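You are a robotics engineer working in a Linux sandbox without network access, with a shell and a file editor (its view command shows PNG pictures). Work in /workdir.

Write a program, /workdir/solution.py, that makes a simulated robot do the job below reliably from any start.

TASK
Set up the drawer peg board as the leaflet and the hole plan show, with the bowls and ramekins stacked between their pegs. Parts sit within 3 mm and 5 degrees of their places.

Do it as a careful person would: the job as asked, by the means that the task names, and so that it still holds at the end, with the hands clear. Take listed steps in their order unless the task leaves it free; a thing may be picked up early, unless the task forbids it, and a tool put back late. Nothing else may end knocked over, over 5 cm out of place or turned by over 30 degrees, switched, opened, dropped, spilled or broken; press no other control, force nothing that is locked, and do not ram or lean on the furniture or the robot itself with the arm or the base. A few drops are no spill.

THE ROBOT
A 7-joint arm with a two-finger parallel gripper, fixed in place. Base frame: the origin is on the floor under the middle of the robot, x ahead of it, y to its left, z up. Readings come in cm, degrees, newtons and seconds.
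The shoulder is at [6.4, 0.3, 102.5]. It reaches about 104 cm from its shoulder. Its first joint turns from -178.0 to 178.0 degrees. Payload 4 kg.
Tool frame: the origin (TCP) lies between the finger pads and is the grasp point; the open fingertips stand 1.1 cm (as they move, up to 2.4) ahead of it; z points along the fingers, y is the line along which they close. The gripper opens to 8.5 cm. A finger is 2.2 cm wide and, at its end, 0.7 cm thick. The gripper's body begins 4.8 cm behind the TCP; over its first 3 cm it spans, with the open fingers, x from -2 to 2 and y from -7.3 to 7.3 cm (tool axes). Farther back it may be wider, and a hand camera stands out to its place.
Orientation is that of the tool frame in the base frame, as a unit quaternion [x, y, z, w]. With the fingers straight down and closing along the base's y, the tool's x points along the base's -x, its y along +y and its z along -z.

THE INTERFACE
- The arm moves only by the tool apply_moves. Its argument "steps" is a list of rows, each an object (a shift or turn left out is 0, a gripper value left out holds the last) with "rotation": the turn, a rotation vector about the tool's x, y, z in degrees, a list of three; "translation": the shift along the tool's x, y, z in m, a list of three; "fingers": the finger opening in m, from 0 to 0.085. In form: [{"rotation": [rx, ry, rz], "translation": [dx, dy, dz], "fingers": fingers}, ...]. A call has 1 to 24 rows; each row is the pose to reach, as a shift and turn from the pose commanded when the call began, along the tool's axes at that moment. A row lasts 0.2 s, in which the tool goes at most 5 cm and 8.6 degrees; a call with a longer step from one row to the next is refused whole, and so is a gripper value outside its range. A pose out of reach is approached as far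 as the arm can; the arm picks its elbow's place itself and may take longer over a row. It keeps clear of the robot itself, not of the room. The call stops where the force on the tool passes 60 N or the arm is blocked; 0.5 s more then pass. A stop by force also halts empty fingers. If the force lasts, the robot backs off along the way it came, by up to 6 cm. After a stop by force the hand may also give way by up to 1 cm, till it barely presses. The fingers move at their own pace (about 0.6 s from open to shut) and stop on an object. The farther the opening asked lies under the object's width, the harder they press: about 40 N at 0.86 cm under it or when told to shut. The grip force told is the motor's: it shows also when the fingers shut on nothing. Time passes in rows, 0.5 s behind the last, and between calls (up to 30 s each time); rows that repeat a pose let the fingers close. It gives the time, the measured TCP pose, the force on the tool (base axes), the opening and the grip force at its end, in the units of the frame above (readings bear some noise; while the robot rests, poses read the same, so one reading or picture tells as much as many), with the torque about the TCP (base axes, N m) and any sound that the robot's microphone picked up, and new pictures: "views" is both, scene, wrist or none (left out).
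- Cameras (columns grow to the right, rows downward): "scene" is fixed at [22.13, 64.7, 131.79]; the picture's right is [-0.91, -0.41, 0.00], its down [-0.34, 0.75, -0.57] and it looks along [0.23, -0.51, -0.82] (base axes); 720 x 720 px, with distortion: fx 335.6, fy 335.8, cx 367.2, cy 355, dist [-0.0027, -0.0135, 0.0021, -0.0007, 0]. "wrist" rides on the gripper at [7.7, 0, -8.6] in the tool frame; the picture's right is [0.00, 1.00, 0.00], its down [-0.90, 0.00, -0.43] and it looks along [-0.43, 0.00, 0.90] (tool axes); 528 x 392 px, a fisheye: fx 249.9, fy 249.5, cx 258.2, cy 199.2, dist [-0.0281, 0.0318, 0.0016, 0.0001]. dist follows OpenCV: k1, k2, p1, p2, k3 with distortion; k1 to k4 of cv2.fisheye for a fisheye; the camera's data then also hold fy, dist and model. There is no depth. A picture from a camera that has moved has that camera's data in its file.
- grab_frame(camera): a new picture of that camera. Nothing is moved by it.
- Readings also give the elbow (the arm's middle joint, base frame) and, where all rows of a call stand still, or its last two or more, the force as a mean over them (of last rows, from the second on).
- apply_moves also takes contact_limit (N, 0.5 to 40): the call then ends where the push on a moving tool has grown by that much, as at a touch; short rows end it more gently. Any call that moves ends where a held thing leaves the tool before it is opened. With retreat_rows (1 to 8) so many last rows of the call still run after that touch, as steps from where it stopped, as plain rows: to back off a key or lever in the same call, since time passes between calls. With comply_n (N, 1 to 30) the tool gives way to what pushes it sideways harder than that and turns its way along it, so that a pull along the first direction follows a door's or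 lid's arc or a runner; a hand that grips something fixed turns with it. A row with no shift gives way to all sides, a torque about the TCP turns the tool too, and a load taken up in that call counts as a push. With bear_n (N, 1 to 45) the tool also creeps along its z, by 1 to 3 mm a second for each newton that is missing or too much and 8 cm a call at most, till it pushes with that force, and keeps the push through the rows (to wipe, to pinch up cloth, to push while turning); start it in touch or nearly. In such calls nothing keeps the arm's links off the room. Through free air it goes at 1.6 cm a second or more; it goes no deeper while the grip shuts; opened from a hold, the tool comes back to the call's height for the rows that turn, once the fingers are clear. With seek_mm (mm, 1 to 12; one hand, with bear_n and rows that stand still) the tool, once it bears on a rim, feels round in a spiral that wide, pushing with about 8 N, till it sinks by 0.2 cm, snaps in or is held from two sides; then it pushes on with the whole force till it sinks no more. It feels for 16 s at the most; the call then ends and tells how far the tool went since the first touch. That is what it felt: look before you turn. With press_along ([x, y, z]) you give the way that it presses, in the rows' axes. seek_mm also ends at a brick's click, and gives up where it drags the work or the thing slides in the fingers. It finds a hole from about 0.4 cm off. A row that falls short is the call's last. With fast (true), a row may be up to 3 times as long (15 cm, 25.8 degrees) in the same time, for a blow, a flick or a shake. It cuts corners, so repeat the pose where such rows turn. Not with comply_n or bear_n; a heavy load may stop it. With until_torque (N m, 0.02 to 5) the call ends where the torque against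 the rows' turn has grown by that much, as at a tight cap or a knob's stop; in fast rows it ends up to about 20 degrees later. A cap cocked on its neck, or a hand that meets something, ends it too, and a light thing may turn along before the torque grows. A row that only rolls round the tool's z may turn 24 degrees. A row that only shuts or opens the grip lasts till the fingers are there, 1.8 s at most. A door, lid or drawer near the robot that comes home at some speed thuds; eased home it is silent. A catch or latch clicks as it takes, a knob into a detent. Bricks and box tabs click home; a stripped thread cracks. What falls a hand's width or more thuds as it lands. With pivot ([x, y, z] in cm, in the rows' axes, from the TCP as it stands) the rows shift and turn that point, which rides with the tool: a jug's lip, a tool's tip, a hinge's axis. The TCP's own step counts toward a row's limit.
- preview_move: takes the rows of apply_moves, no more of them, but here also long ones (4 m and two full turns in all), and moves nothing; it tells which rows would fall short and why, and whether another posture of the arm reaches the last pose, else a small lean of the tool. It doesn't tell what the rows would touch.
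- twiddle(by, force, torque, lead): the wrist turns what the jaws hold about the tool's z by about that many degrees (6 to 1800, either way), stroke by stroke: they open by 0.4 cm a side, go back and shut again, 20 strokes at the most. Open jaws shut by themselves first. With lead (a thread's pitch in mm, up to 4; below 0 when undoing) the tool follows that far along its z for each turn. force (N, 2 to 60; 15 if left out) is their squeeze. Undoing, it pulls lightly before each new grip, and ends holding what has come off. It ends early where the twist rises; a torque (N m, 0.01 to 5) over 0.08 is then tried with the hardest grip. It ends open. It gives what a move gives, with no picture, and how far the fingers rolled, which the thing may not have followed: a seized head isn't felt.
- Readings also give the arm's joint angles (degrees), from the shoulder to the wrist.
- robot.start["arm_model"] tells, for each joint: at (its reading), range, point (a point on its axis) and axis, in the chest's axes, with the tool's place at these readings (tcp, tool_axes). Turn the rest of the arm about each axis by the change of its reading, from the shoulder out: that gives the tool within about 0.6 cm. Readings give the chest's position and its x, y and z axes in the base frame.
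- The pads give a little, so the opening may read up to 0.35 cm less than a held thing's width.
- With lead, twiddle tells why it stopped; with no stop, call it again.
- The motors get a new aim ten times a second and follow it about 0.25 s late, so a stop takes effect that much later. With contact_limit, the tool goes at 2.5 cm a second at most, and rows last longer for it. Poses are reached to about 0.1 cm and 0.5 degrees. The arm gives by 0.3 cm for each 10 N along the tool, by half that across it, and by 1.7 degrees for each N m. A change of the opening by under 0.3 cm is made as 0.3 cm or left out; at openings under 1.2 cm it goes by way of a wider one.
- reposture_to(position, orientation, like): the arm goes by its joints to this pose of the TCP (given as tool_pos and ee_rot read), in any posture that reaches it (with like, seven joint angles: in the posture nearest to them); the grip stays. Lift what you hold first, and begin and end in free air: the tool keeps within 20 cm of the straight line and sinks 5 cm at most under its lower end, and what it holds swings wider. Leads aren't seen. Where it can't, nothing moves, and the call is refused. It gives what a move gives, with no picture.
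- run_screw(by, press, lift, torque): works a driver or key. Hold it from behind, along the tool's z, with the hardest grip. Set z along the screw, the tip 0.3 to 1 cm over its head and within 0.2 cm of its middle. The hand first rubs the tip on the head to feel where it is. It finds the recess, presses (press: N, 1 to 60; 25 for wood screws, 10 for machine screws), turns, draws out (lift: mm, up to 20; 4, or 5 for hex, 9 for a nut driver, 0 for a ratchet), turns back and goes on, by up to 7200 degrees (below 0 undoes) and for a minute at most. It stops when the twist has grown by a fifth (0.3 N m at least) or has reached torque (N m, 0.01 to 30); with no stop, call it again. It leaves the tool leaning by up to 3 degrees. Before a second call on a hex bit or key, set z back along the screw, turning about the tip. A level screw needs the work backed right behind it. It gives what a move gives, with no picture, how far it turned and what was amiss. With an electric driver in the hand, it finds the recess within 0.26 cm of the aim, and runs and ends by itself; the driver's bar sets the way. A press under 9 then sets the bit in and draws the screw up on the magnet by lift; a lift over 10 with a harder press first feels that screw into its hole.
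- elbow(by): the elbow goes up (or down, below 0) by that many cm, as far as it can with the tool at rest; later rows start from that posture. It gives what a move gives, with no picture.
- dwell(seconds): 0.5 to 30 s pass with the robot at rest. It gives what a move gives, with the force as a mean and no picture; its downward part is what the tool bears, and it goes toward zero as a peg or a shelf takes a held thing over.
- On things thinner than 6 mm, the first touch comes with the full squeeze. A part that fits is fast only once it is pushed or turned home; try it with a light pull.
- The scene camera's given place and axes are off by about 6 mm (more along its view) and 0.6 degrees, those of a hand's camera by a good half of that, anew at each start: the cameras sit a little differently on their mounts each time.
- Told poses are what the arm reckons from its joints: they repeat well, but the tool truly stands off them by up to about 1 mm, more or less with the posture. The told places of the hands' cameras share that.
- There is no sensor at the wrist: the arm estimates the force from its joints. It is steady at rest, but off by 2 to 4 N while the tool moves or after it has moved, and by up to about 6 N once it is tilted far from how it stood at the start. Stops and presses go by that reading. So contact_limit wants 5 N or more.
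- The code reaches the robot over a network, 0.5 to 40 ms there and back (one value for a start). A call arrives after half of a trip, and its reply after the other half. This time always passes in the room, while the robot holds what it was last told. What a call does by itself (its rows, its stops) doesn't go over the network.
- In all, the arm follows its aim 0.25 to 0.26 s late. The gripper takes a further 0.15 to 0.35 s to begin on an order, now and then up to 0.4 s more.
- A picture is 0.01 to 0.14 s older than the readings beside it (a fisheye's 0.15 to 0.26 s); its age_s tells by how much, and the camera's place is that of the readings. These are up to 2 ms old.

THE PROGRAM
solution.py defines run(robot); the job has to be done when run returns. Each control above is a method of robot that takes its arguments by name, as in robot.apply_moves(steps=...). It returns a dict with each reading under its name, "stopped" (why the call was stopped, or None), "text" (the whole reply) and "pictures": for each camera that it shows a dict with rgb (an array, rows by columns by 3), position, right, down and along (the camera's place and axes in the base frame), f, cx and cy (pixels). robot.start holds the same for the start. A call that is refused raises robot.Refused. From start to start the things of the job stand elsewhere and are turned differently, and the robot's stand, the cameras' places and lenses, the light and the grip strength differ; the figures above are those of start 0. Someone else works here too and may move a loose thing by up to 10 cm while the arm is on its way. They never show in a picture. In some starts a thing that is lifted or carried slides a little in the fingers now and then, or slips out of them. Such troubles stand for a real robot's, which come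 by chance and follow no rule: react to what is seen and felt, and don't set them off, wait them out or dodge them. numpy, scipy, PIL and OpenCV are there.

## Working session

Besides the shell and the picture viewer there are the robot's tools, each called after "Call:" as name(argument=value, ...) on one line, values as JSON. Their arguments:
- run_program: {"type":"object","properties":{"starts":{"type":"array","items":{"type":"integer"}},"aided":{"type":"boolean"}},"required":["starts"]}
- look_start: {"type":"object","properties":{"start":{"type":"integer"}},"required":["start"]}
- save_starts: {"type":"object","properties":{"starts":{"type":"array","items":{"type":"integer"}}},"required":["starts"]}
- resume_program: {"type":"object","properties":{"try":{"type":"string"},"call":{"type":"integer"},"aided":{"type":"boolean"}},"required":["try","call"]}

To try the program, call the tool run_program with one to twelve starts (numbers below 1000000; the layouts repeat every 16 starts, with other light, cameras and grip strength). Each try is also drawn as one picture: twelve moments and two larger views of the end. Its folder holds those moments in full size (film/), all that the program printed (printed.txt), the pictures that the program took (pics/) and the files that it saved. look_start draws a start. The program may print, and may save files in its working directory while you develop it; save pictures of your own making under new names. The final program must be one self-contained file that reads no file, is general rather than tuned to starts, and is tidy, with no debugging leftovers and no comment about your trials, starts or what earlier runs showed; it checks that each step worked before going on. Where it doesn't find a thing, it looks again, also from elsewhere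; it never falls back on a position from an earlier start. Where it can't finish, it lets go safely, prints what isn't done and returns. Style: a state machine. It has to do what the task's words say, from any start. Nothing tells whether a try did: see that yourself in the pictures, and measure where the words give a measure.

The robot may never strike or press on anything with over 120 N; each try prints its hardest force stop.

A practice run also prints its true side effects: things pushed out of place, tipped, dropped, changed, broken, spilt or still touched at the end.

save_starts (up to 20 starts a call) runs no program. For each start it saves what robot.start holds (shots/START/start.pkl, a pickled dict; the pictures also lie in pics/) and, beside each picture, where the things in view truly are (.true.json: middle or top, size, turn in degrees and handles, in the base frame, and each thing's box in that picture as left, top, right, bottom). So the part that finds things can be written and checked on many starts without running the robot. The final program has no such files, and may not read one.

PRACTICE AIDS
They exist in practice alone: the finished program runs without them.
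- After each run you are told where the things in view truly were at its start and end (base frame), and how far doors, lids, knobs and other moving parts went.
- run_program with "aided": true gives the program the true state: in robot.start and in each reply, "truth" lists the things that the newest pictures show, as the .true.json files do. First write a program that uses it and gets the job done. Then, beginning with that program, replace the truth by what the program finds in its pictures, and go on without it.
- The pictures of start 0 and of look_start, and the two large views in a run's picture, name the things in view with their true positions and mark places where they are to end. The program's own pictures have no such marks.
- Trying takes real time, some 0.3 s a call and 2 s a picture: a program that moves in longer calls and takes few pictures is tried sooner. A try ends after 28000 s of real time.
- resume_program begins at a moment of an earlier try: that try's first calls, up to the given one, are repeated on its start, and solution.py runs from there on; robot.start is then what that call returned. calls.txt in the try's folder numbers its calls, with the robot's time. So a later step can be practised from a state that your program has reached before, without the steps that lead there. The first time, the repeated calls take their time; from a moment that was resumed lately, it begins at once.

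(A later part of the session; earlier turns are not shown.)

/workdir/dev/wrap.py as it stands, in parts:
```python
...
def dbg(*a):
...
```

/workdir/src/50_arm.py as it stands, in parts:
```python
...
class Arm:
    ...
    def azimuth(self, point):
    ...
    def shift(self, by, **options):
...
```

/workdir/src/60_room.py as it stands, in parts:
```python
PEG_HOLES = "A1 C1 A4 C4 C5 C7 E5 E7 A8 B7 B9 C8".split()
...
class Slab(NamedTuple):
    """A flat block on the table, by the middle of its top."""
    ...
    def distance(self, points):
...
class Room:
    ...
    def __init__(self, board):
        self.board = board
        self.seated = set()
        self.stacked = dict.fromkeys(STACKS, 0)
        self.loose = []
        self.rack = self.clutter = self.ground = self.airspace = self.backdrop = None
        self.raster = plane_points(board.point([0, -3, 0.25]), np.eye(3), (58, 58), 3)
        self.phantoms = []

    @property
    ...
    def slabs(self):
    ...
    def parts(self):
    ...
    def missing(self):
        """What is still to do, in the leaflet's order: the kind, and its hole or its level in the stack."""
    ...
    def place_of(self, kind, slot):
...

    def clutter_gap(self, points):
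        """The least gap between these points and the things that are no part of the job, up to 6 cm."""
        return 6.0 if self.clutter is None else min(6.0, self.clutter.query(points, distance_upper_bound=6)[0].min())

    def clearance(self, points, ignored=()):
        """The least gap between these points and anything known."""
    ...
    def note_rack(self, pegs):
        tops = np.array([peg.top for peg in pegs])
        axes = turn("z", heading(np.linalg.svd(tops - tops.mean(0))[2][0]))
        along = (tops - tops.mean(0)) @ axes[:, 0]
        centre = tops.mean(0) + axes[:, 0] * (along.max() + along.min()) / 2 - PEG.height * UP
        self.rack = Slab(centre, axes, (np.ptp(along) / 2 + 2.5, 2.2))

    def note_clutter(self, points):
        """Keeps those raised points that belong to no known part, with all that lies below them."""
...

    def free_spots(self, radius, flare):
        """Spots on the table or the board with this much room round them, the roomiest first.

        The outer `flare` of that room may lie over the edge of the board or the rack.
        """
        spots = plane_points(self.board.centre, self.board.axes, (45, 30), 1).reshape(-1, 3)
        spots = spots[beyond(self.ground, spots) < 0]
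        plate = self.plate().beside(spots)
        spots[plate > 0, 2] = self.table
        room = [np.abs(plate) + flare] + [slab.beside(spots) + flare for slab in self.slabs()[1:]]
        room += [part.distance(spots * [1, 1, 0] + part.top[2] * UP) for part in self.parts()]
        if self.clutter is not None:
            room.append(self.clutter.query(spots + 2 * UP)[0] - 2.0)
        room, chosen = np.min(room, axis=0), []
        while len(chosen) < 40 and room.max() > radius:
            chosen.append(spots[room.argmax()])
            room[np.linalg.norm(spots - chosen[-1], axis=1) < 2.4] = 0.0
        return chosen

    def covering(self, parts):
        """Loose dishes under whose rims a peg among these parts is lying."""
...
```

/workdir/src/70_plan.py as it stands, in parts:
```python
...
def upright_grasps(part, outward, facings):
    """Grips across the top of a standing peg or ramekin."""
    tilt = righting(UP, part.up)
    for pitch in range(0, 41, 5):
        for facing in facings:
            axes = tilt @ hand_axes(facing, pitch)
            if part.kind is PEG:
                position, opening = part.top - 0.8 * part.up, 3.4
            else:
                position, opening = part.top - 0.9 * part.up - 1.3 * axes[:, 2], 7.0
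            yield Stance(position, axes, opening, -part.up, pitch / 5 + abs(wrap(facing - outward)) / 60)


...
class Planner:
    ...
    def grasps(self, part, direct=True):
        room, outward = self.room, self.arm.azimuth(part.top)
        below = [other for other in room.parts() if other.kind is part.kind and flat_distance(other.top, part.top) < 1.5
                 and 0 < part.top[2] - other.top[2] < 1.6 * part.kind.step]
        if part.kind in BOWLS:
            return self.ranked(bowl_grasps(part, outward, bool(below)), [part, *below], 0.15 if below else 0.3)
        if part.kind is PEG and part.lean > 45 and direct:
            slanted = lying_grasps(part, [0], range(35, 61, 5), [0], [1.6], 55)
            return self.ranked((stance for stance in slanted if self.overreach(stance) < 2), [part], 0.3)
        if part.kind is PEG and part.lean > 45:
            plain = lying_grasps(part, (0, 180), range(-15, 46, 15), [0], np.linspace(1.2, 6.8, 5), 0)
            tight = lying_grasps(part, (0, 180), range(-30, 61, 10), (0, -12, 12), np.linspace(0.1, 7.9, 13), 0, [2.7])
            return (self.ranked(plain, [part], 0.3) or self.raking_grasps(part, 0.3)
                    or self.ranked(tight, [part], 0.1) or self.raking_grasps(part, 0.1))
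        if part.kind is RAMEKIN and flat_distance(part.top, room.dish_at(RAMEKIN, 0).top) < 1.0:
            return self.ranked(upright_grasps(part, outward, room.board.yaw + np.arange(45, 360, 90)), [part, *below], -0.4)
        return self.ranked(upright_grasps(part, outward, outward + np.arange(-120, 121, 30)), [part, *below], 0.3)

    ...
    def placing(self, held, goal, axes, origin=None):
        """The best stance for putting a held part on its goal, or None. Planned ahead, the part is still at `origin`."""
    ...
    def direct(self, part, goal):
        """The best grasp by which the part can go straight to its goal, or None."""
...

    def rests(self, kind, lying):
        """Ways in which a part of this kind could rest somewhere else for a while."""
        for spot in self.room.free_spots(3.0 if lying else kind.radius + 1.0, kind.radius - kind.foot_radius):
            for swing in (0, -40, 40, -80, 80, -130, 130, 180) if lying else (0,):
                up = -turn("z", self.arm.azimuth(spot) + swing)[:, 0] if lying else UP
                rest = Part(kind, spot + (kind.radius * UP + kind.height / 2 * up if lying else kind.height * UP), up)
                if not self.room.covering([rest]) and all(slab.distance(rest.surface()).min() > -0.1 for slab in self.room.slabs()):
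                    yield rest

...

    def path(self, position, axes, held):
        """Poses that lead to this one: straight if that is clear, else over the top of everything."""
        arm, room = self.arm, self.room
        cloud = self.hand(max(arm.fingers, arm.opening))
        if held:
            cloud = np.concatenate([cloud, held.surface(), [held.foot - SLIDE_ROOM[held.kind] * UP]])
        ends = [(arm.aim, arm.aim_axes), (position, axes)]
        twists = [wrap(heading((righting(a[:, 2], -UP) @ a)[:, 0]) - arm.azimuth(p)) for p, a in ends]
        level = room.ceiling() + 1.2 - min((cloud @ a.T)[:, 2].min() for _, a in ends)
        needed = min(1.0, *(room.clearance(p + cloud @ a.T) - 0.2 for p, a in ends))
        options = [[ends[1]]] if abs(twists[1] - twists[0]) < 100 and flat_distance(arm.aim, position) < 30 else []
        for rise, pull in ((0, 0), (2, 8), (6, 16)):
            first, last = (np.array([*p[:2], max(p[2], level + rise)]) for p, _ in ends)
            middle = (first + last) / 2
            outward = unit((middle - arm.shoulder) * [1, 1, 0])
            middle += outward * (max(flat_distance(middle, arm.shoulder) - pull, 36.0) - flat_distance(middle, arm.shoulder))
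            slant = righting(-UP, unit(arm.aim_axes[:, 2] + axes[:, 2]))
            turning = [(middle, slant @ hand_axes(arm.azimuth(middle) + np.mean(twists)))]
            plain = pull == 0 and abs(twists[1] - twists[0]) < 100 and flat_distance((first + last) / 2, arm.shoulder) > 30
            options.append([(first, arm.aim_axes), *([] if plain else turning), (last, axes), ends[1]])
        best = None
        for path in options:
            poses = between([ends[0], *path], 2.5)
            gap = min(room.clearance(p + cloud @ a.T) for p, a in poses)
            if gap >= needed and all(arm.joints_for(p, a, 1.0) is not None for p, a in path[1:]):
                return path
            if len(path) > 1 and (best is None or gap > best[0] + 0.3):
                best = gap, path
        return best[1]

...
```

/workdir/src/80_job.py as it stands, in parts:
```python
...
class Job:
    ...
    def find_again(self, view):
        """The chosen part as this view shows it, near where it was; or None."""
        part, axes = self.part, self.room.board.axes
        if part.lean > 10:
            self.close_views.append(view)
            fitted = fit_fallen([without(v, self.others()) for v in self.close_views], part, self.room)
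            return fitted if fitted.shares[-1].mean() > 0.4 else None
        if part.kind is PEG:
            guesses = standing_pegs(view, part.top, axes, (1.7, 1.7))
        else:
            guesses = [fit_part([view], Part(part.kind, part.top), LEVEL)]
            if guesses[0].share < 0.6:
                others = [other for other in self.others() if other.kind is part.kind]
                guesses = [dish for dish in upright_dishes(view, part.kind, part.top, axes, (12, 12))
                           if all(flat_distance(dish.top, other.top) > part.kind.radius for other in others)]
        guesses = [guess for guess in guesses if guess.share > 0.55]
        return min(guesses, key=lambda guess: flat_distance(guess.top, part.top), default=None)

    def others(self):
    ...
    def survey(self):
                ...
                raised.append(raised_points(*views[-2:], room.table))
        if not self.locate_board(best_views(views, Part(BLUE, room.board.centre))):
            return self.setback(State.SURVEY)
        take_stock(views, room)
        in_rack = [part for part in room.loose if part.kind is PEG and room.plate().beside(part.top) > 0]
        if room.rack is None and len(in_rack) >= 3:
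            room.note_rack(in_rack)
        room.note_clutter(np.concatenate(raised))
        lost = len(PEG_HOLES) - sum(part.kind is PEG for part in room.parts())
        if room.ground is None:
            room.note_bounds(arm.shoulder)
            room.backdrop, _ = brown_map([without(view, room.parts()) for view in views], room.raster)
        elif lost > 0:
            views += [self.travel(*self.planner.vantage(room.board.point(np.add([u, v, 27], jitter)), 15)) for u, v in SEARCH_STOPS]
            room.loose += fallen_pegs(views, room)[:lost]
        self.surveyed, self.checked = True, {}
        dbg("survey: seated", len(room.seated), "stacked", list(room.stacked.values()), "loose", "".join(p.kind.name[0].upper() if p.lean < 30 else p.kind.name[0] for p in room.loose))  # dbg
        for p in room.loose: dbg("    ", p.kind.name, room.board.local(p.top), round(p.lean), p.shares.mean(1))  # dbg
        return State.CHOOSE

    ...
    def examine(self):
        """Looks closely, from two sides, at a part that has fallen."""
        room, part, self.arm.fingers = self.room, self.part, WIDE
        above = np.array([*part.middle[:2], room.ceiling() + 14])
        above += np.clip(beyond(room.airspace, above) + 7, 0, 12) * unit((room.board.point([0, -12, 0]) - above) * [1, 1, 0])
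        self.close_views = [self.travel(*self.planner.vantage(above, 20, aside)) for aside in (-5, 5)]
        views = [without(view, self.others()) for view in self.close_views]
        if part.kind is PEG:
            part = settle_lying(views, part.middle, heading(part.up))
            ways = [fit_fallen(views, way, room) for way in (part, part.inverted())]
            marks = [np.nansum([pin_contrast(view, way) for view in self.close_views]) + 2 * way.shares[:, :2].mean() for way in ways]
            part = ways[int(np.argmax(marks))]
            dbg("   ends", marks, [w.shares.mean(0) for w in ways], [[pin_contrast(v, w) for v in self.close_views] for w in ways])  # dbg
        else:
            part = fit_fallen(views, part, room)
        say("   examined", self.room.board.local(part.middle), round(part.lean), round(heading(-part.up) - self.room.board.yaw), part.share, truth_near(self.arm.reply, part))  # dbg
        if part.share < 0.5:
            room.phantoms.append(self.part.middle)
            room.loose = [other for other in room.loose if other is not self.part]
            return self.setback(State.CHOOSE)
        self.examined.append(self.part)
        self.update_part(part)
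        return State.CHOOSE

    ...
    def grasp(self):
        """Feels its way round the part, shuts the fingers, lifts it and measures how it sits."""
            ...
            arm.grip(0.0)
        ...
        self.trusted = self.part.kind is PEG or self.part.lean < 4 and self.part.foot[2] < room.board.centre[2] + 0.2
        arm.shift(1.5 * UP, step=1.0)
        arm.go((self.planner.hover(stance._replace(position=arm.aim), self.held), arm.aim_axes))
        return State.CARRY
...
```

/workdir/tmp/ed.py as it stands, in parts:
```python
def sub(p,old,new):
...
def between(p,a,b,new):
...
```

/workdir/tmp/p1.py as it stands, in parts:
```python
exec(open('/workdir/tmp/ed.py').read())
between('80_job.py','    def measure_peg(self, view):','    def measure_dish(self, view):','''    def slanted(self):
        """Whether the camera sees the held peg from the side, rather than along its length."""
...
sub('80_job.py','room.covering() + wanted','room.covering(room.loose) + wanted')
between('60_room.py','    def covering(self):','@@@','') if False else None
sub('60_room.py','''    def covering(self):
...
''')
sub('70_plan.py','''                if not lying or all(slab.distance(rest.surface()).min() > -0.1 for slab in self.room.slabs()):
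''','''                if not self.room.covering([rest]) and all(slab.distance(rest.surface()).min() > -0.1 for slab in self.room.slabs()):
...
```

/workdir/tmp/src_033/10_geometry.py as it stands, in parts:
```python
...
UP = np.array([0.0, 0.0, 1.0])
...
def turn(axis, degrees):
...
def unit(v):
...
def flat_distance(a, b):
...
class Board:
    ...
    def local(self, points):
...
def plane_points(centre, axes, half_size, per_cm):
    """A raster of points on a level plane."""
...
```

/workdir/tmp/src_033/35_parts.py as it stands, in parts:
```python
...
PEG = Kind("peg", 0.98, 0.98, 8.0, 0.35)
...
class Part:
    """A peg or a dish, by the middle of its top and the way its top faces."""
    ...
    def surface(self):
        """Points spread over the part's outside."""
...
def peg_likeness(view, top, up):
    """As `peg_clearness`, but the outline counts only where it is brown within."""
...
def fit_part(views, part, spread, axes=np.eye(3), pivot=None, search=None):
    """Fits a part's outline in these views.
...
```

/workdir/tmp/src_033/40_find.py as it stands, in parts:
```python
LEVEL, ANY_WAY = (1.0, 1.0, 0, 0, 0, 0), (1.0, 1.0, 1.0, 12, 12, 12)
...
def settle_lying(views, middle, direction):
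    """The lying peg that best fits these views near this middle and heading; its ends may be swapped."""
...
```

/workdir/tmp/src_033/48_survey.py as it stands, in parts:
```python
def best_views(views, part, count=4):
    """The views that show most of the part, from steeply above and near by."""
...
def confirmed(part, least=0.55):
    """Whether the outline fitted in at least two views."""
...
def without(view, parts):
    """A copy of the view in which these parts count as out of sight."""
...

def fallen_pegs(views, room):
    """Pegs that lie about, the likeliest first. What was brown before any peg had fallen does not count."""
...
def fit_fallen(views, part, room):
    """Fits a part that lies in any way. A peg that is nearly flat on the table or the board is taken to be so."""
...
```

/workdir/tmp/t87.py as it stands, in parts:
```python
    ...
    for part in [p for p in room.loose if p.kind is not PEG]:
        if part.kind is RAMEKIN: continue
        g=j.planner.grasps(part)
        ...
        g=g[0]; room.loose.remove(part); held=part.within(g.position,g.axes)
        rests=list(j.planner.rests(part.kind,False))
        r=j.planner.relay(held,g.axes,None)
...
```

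```bash
cd /workdir && cat > tmp/p2.py <<'EOF'
exec(open('/workdir/tmp/ed.py').read())
sub('48_survey.py','def fallen_pegs(views, room):','''def leaning_pegs(views, room):
    """Pegs that have been knocked, and are stuck aslant in a hole of the rack or the board."""
    views, found = [without(view, room.parts()) for view in views], []
    ups = unit(plane_points(PEG.height * UP, np.eye(3), (3.4, 3.4), 3).reshape(-1, 3))
    for hole in room.rack_holes + [room.board.hole(name) for name in PEG_HOLES]:
        near = best_views(views, Part(PEG, hole + PEG.height * UP), 5)
        if near and all(flat_distance(hole, part.foot) > 1.5 for part in room.parts() + found):
            tops = hole + 0.25 * UP + PEG.height * ups
            marks = np.mean([peg_likeness(view, tops, ups) for view in near], axis=0)
            peg = marks.max() > 0.55 and fit_part(near, Part(PEG, tops[marks.argmax()], ups[marks.argmax()]), ANY_WAY)
            dbg("   leaning", room.board.local(hole), marks.max(), peg and (peg.lean, peg.shares.mean(1)))  # dbg
            if peg and confirmed(peg, 0.7) and peg.lean > 10:
                found.append(peg)
    return found


def fallen_pegs(views, room):''')
sub('60_room.py','''        self.phantoms = []
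''','''        self.rack_holes, self.phantoms = [], []
''')
sub('60_room.py','''        self.rack = Slab(centre, axes, (np.ptp(along) / 2 + 2.5, 2.2))
''','''        self.rack = Slab(centre, axes, (np.ptp(along) / 2 + 2.5, 2.2))
        self.rack_holes = [peg.foot for peg in pegs]
''')
sub('60_room.py','''    def free_spots(self, radius, flare):
        """Spots on the table or the board with this much room round them, the roomiest first.
''','''    def free_spots(self, radius, flare, reserved):
        """Spots on the table or the board with this much room round them, the roomiest first; some places are reserved.
''')
sub('60_room.py','part.top[2] * UP) for part in self.parts()]','part.top[2] * UP) for part in self.parts() + reserved]')
sub('60_room.py','''    def clutter_gap(self, points):''','''    def lost_pegs(self):
        return len(PEG_HOLES) - sum(part.kind is PEG for part in self.parts())

    def clutter_gap(self, points):''')
sub('80_job.py','''        lost = len(PEG_HOLES) - sum(part.kind is PEG for part in room.parts())
''','')
sub('80_job.py','        elif lost > 0:\n','        elif room.lost_pegs() > 0:\n')
sub('80_job.py','''            room.loose += fallen_pegs(views, room)[:lost]
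''','''            for search in (leaning_pegs, fallen_pegs):
                room.loose += search(views, room)[:room.lost_pegs()]
''')
sub('80_job.py','''        if part.kind is PEG:
            part = settle_lying(''','''        if part.kind is PEG and part.lean > 45:
            part = settle_lying(''')
sub('80_job.py','''            fitted = fit_fallen([without(v, self.others()) for v in self.close_views], part, self.room)
            return fitted if fitted.shares[-1].mean() > 0.4 else None
''','''            views = [without(view, self.others()) for view in self.close_views]
            fitted = fit_part(views[-1:], fit_fallen(views, part, self.room), (0.2, 0.2, 0, 0, 0, 0))
            return fitted if fitted.share > 0.4 else None
''')
sub('80_job.py','''        arm.shift(1.5 * UP, step=1.0)
''','''        arm.shift(1.5 * (self.part.up if self.part.lean < 45 else UP), step=1.0)
''')
between('70_plan.py','    def rests(self, kind, lying):','    def path(self, position, axes, held):','''    def rests(self, kind, lasting):
        """Ways in which a part of this kind could rest elsewhere; if for long, then clear of the places still to be filled."""
        room, lying = self.room, kind is PEG
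        reserved = [room.place_of(*slot) for slot in room.missing() if lasting and slot[0] is not kind]
        for spot in room.free_spots(3.0 if lying else kind.radius + 1.0, kind.radius - kind.foot_radius, reserved):
            for swing in (0, -40, 40, -80, 80, -130, 130, 180) if lying else (0,):
                up = -turn("z", self.arm.azimuth(spot) + swing)[:, 0] if lying else UP
                rest = Part(kind, spot + (kind.radius * UP + kind.height / 2 * up if lying else kind.height * UP), up)
                if not room.covering([rest]) and all(slab.distance(rest.surface()).min() > -0.1 for slab in room.slabs()):
                    yield rest

    def relay(self, held, axes, goal, origin=None):
        """A rest for a held part from which it can easily go straight to its goal (if it has one), or None."""
        options = []
        for rest in self.rests(held.kind, goal is None and held.kind is not PEG):
            if goal and held.kind is not PEG and flat_distance(rest.top, self.arm.shoulder) > 68:
                continue
            stance = self.room.clearance(rest.surface() + UP, [origin] * bool(origin)) > 1.0 and self.placing(held, rest, axes, origin)
            grasp = stance and (self.direct(rest, goal) if goal else stance)
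            if grasp:
                options.append((stance.cost + grasp.cost + 0.1 * len(options), rest))
            if len(options) == (1 if origin else 8):
                break
        return min(options, key=lambda option: option[0])[1] if options else None

''')
EOF
python3 tmp/p2.py; sed -i 's/rests=list(j.planner.rests(part.kind,False))/rests=list(j.planner.rests(part.kind,True))/; s/if part.kind is RAMEKIN: continue/pass/' tmp/t87.py; python3 tmp/t87.py | cut -c1-240; ls data | head -50; cat tmp/t66.py
```

```text
2  b[-29  -6]->[-10   6](5) b[-28   9]->[-10   6](3) t[25 -8]->[ 28 -17](14) t[37 -2]->[36 -2](4) t[28 10]->[25  7](8) r[-40  -8]->[-39   2](11) r[ 38 -14]->[ 36 -14](12) r[-40  11]->[-39   2](10)
3  b[-27 -12]->[-23 -15](5) b[-32   6]->[-32   3](2) t[26  4]->[25  8](17) t[27 -7]->[ 25 -10](16) t[39 12]->[38 12](12) r[ 37 -12]->[38  0](19) r[-30 -25]->[38  0](17) r[-38 -14]->[38  0](16)
4  b[-27 -10]->[-34  -8](14) b[-27   9]->[-25   7](7) t[ 27 -12]->[ 26 -10](30) t[41 -5]->[40 -4](21) t[29 10]->[27  5](22) r[ 41 -18]->[ 39 -18](30) r[-42   5]->[-39  -1](29) r[-31 -21]->[24 -1](27)
5  b[-28  -7]->[-31  -9](5) b[-29   7]->[-10   6](2) t[26 -6]->[28 -4](30) t[40  8]->[40  5](16) t[26 16]->[26 12](17) r[ 41 -11]->[ 40 -11](24) r[-35 -20]->[-35 -19](20) r[-42  -3]->[29  5](20)
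6  b[-27  -6]->[-27  -8](11) b[-28   9]->[-24   9](3) t[26 -4]->[27 -7](19) t[26 10]->[39 -2](11) t[40 11]->[39  0](9) r[ 38 -13]->[ 38 -13](18) r[-40   7]->[39 -2](15) r[-32 -20]->[39 -2](16)
7  b[-28 -10]->[-27 -12](6) b[-28   5]->[-25   6](6) t[ 26 -19]->[ 27 -17](19) t[39 -6]->[37 -5](14) t[28  7]->[28  7](17) r[-40 -13]->[26 -6](24) r[ 40 -17]->[26 -6](22) r[-42   1]->[-41   0](23)
8  b[-26  -8]->[-25 -10](4) b[-26   7]->[-10   6](2) t[27 -8]->[27 -8](18) t[41  0]->[41  0](9) t[27  9]->[27  8](11) r[ 38 -14]->[ 38 -14](19) r[-38  10]->[-36  -1](17) r[-36 -14]->[ 30 -19](18)
9  b[-27  -8]->[-29  -6](5) b[-27  10]->[-29   8](4) t[ 28 -10]->[33 -9](19) t[41  5]->[38  0](6) t[28  7]->[26  5](13) r[-41   6]->[-40   5](19) r[ 42 -20]->[ 39 -20](17) r[-30 -17]->[-24 -20](15)
10  b[-27 -11]->[-10   6](8) b[-30   9]->[-26   7](7) t[ 26 -11]->[ 29 -18](28) t[41 -3]->[40 -3](15) t[28  8]->[28  6](19) r[-38  -2]->[ 28 -21](28) r[ 41 -16]->[ 37 -17](29) r[-38 -18]->[ 28 -21](28)
11  b[-28  -4]->[-27  -2](8) b[-28  16]->[-25  12](7) t[ 26 -18]->[ 26 -19](14) t[26 -3]->[26 -4](18) t[39  3]->[38  3](9) r[ 39 -20]->[ 38 -11](18) r[-40   5]->[25  8](18) r[-40  -3]->[ 37 -10](16)
12  b[-27  -8]->[-28 -10](3) b[-27   5]->[-10   6](1) t[26 -6]->[26 -6](11) t[40  4]->[39  4](6) t[25 11]->[26 10](6) r[ 37 -11]->[ 37 -10](8) r[-39  -4]->[ 2 -6](6) r[-38 -16]->[ 2 -6](7)
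13  b[-28  -7]->[-10   6](8) b[-27   8]->[-28   9](3) t[ 26 -10]->[27 -9](26) t[41  1]->[40 -1](15) t[30 11]->[28  8](16) r[ 41 -16]->[ 41 -16](25) r[-42   7]->[-41   6](23) r[-39 -16]->[ 32 -20](24)
14  b[-26  -7]->[-25 -15](6) b[-26   8]->[-24   8](2) t[26 -6]->[28 -8](10) t[27  7]->[24  7](4) t[38  3]->[38  1](3) r[-40   1]->[ 2 -6](8) r[42 -8]->[ 40 -10](8) r[-37 -13]->[ 2 -6](6)
15  b[-29 -12]->[-35 -12](13) b[-28   5]->[-10   6](7) t[27 -7]->[ 26 -11](14) t[38 -1]->[38 -1](5) t[26  5]->[25  6](6) r[-32 -25]->[-32 -24](15) r[-42   4]->[-39  -3](17) r[ 39 -17]->[ 39 -17](19)
021_start210.pkl
021_start219.pkl
029_start0.pkl
029_start11.pkl
029_start14.pkl
029_start5.pkl
room_021_start210_12.pkl
room_021_start210_239.pkl
room_021_start210_89.pkl
room_021_start219_109.pkl
room_021_start219_13.pkl
room_021_start219_292.pkl
room_029_start0_1079.pkl
room_029_start0_13.pkl
room_029_start0_154.pkl
room_029_start0_219.pkl
room_029_start0_305.pkl
room_029_start0_408.pkl
room_029_start0_43.pkl
room_029_start0_497.pkl
room_029_start0_589.pkl
room_029_start0_681.pkl
room_029_start0_775.pkl
room_029_start0_868.pkl
room_029_start11_110.pkl
room_029_start11_12.pkl
room_029_start11_234.pkl
room_029_start11_338.pkl
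room_029_start11_42.pkl
room_029_start11_476.pkl
room_029_start11_612.pkl
room_029_start11_765.pkl
room_029_start11_860.pkl
room_029_start14_12.pkl
room_029_start14_1333.pkl
room_029_start14_1420.pkl
room_029_start14_143.pkl
room_029_start14_2006.pkl
room_029_start14_2097.pkl
room_029_start14_287.pkl
room_029_start14_359.pkl
room_029_start14_42.pkl
room_029_start14_532.pkl
room_029_start14_704.pkl
room_029_start14_748.pkl
room_029_start5_12.pkl
room_029_start5_216.pkl
room_029_start5_288.pkl
room_029_start5_397.pkl
room_029_start5_74.pkl
import sys
exec(open('/workdir/tmp/lib.py').read())
for r in sys.argv[1:]:
    back=None
    for D,G in surveys(r):
        views,room,raised=stocked(r,D,G)
        if back is None:
            back=room.raster,brown_map([without(v,room.parts()) for v in views],room.raster)[0]; continue
        room.raster,room.backdrop=back
        log=[]; dbg=lambda *a: log.append(a)
        t=time.time(); F=fallen_pegs(views,room); t=time.time()-t
        T=[x for x in G['truth'] if x['name']=='drawer peg' and x['tilt']>20]
        s=''
        for p in F:
            d=min([(min(np.linalg.norm(p.middle+k*p.up-x['centre']) for k in (-.5,.5)),x['tilt']) for x in T],default=(9,0))
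            s+=f" [err {d[0]:.2f} lean {p.lean:.0f}/{d[1]} sh {p.shares.mean():.2f}]"
        print(r[9:],G['call'],f"T{len(T)} t{t:.0f}",'bars',[round(a[2],2) for a in log],s)
```

```bash
cd /workdir; ls; ls src dev; wc -l src/*.py; cat build.sh
```

```text
build.sh
data
dev
old
pics
runs
shots
solution.py
src
start0
tmp
dev:
base.py
cycle.py
drop.py
e1.py
e10.py
e2.py
e3.py
e4.py
e5.py
e6.py
e7.py
e8.py
e9.py
head.py
quiet.py
relay.py
wrap.py

src:
10_geometry.py
20_board.py
25_hand.py
30_colour.py
35_parts.py
40_find.py
45_stereo.py
48_survey.py
50_arm.py
60_room.py
70_plan.py
80_job.py
   183 src/10_geometry.py
   117 src/20_board.py
    54 src/25_hand.py
    46 src/30_colour.py
   205 src/35_parts.py
    81 src/40_find.py
    24 src/45_stereo.py
   141 src/48_survey.py
   137 src/50_arm.py
   147 src/60_room.py
   287 src/70_plan.py
   691 src/80_job.py
  2113 total
#!/bin/bash
# usage: build.sh [dev files...]
cd /workdir; cat src/*.py "$@" dev/wrap.py > solution.py; python3 -c "import ast;ast.parse(open('solution.py').read())"
```

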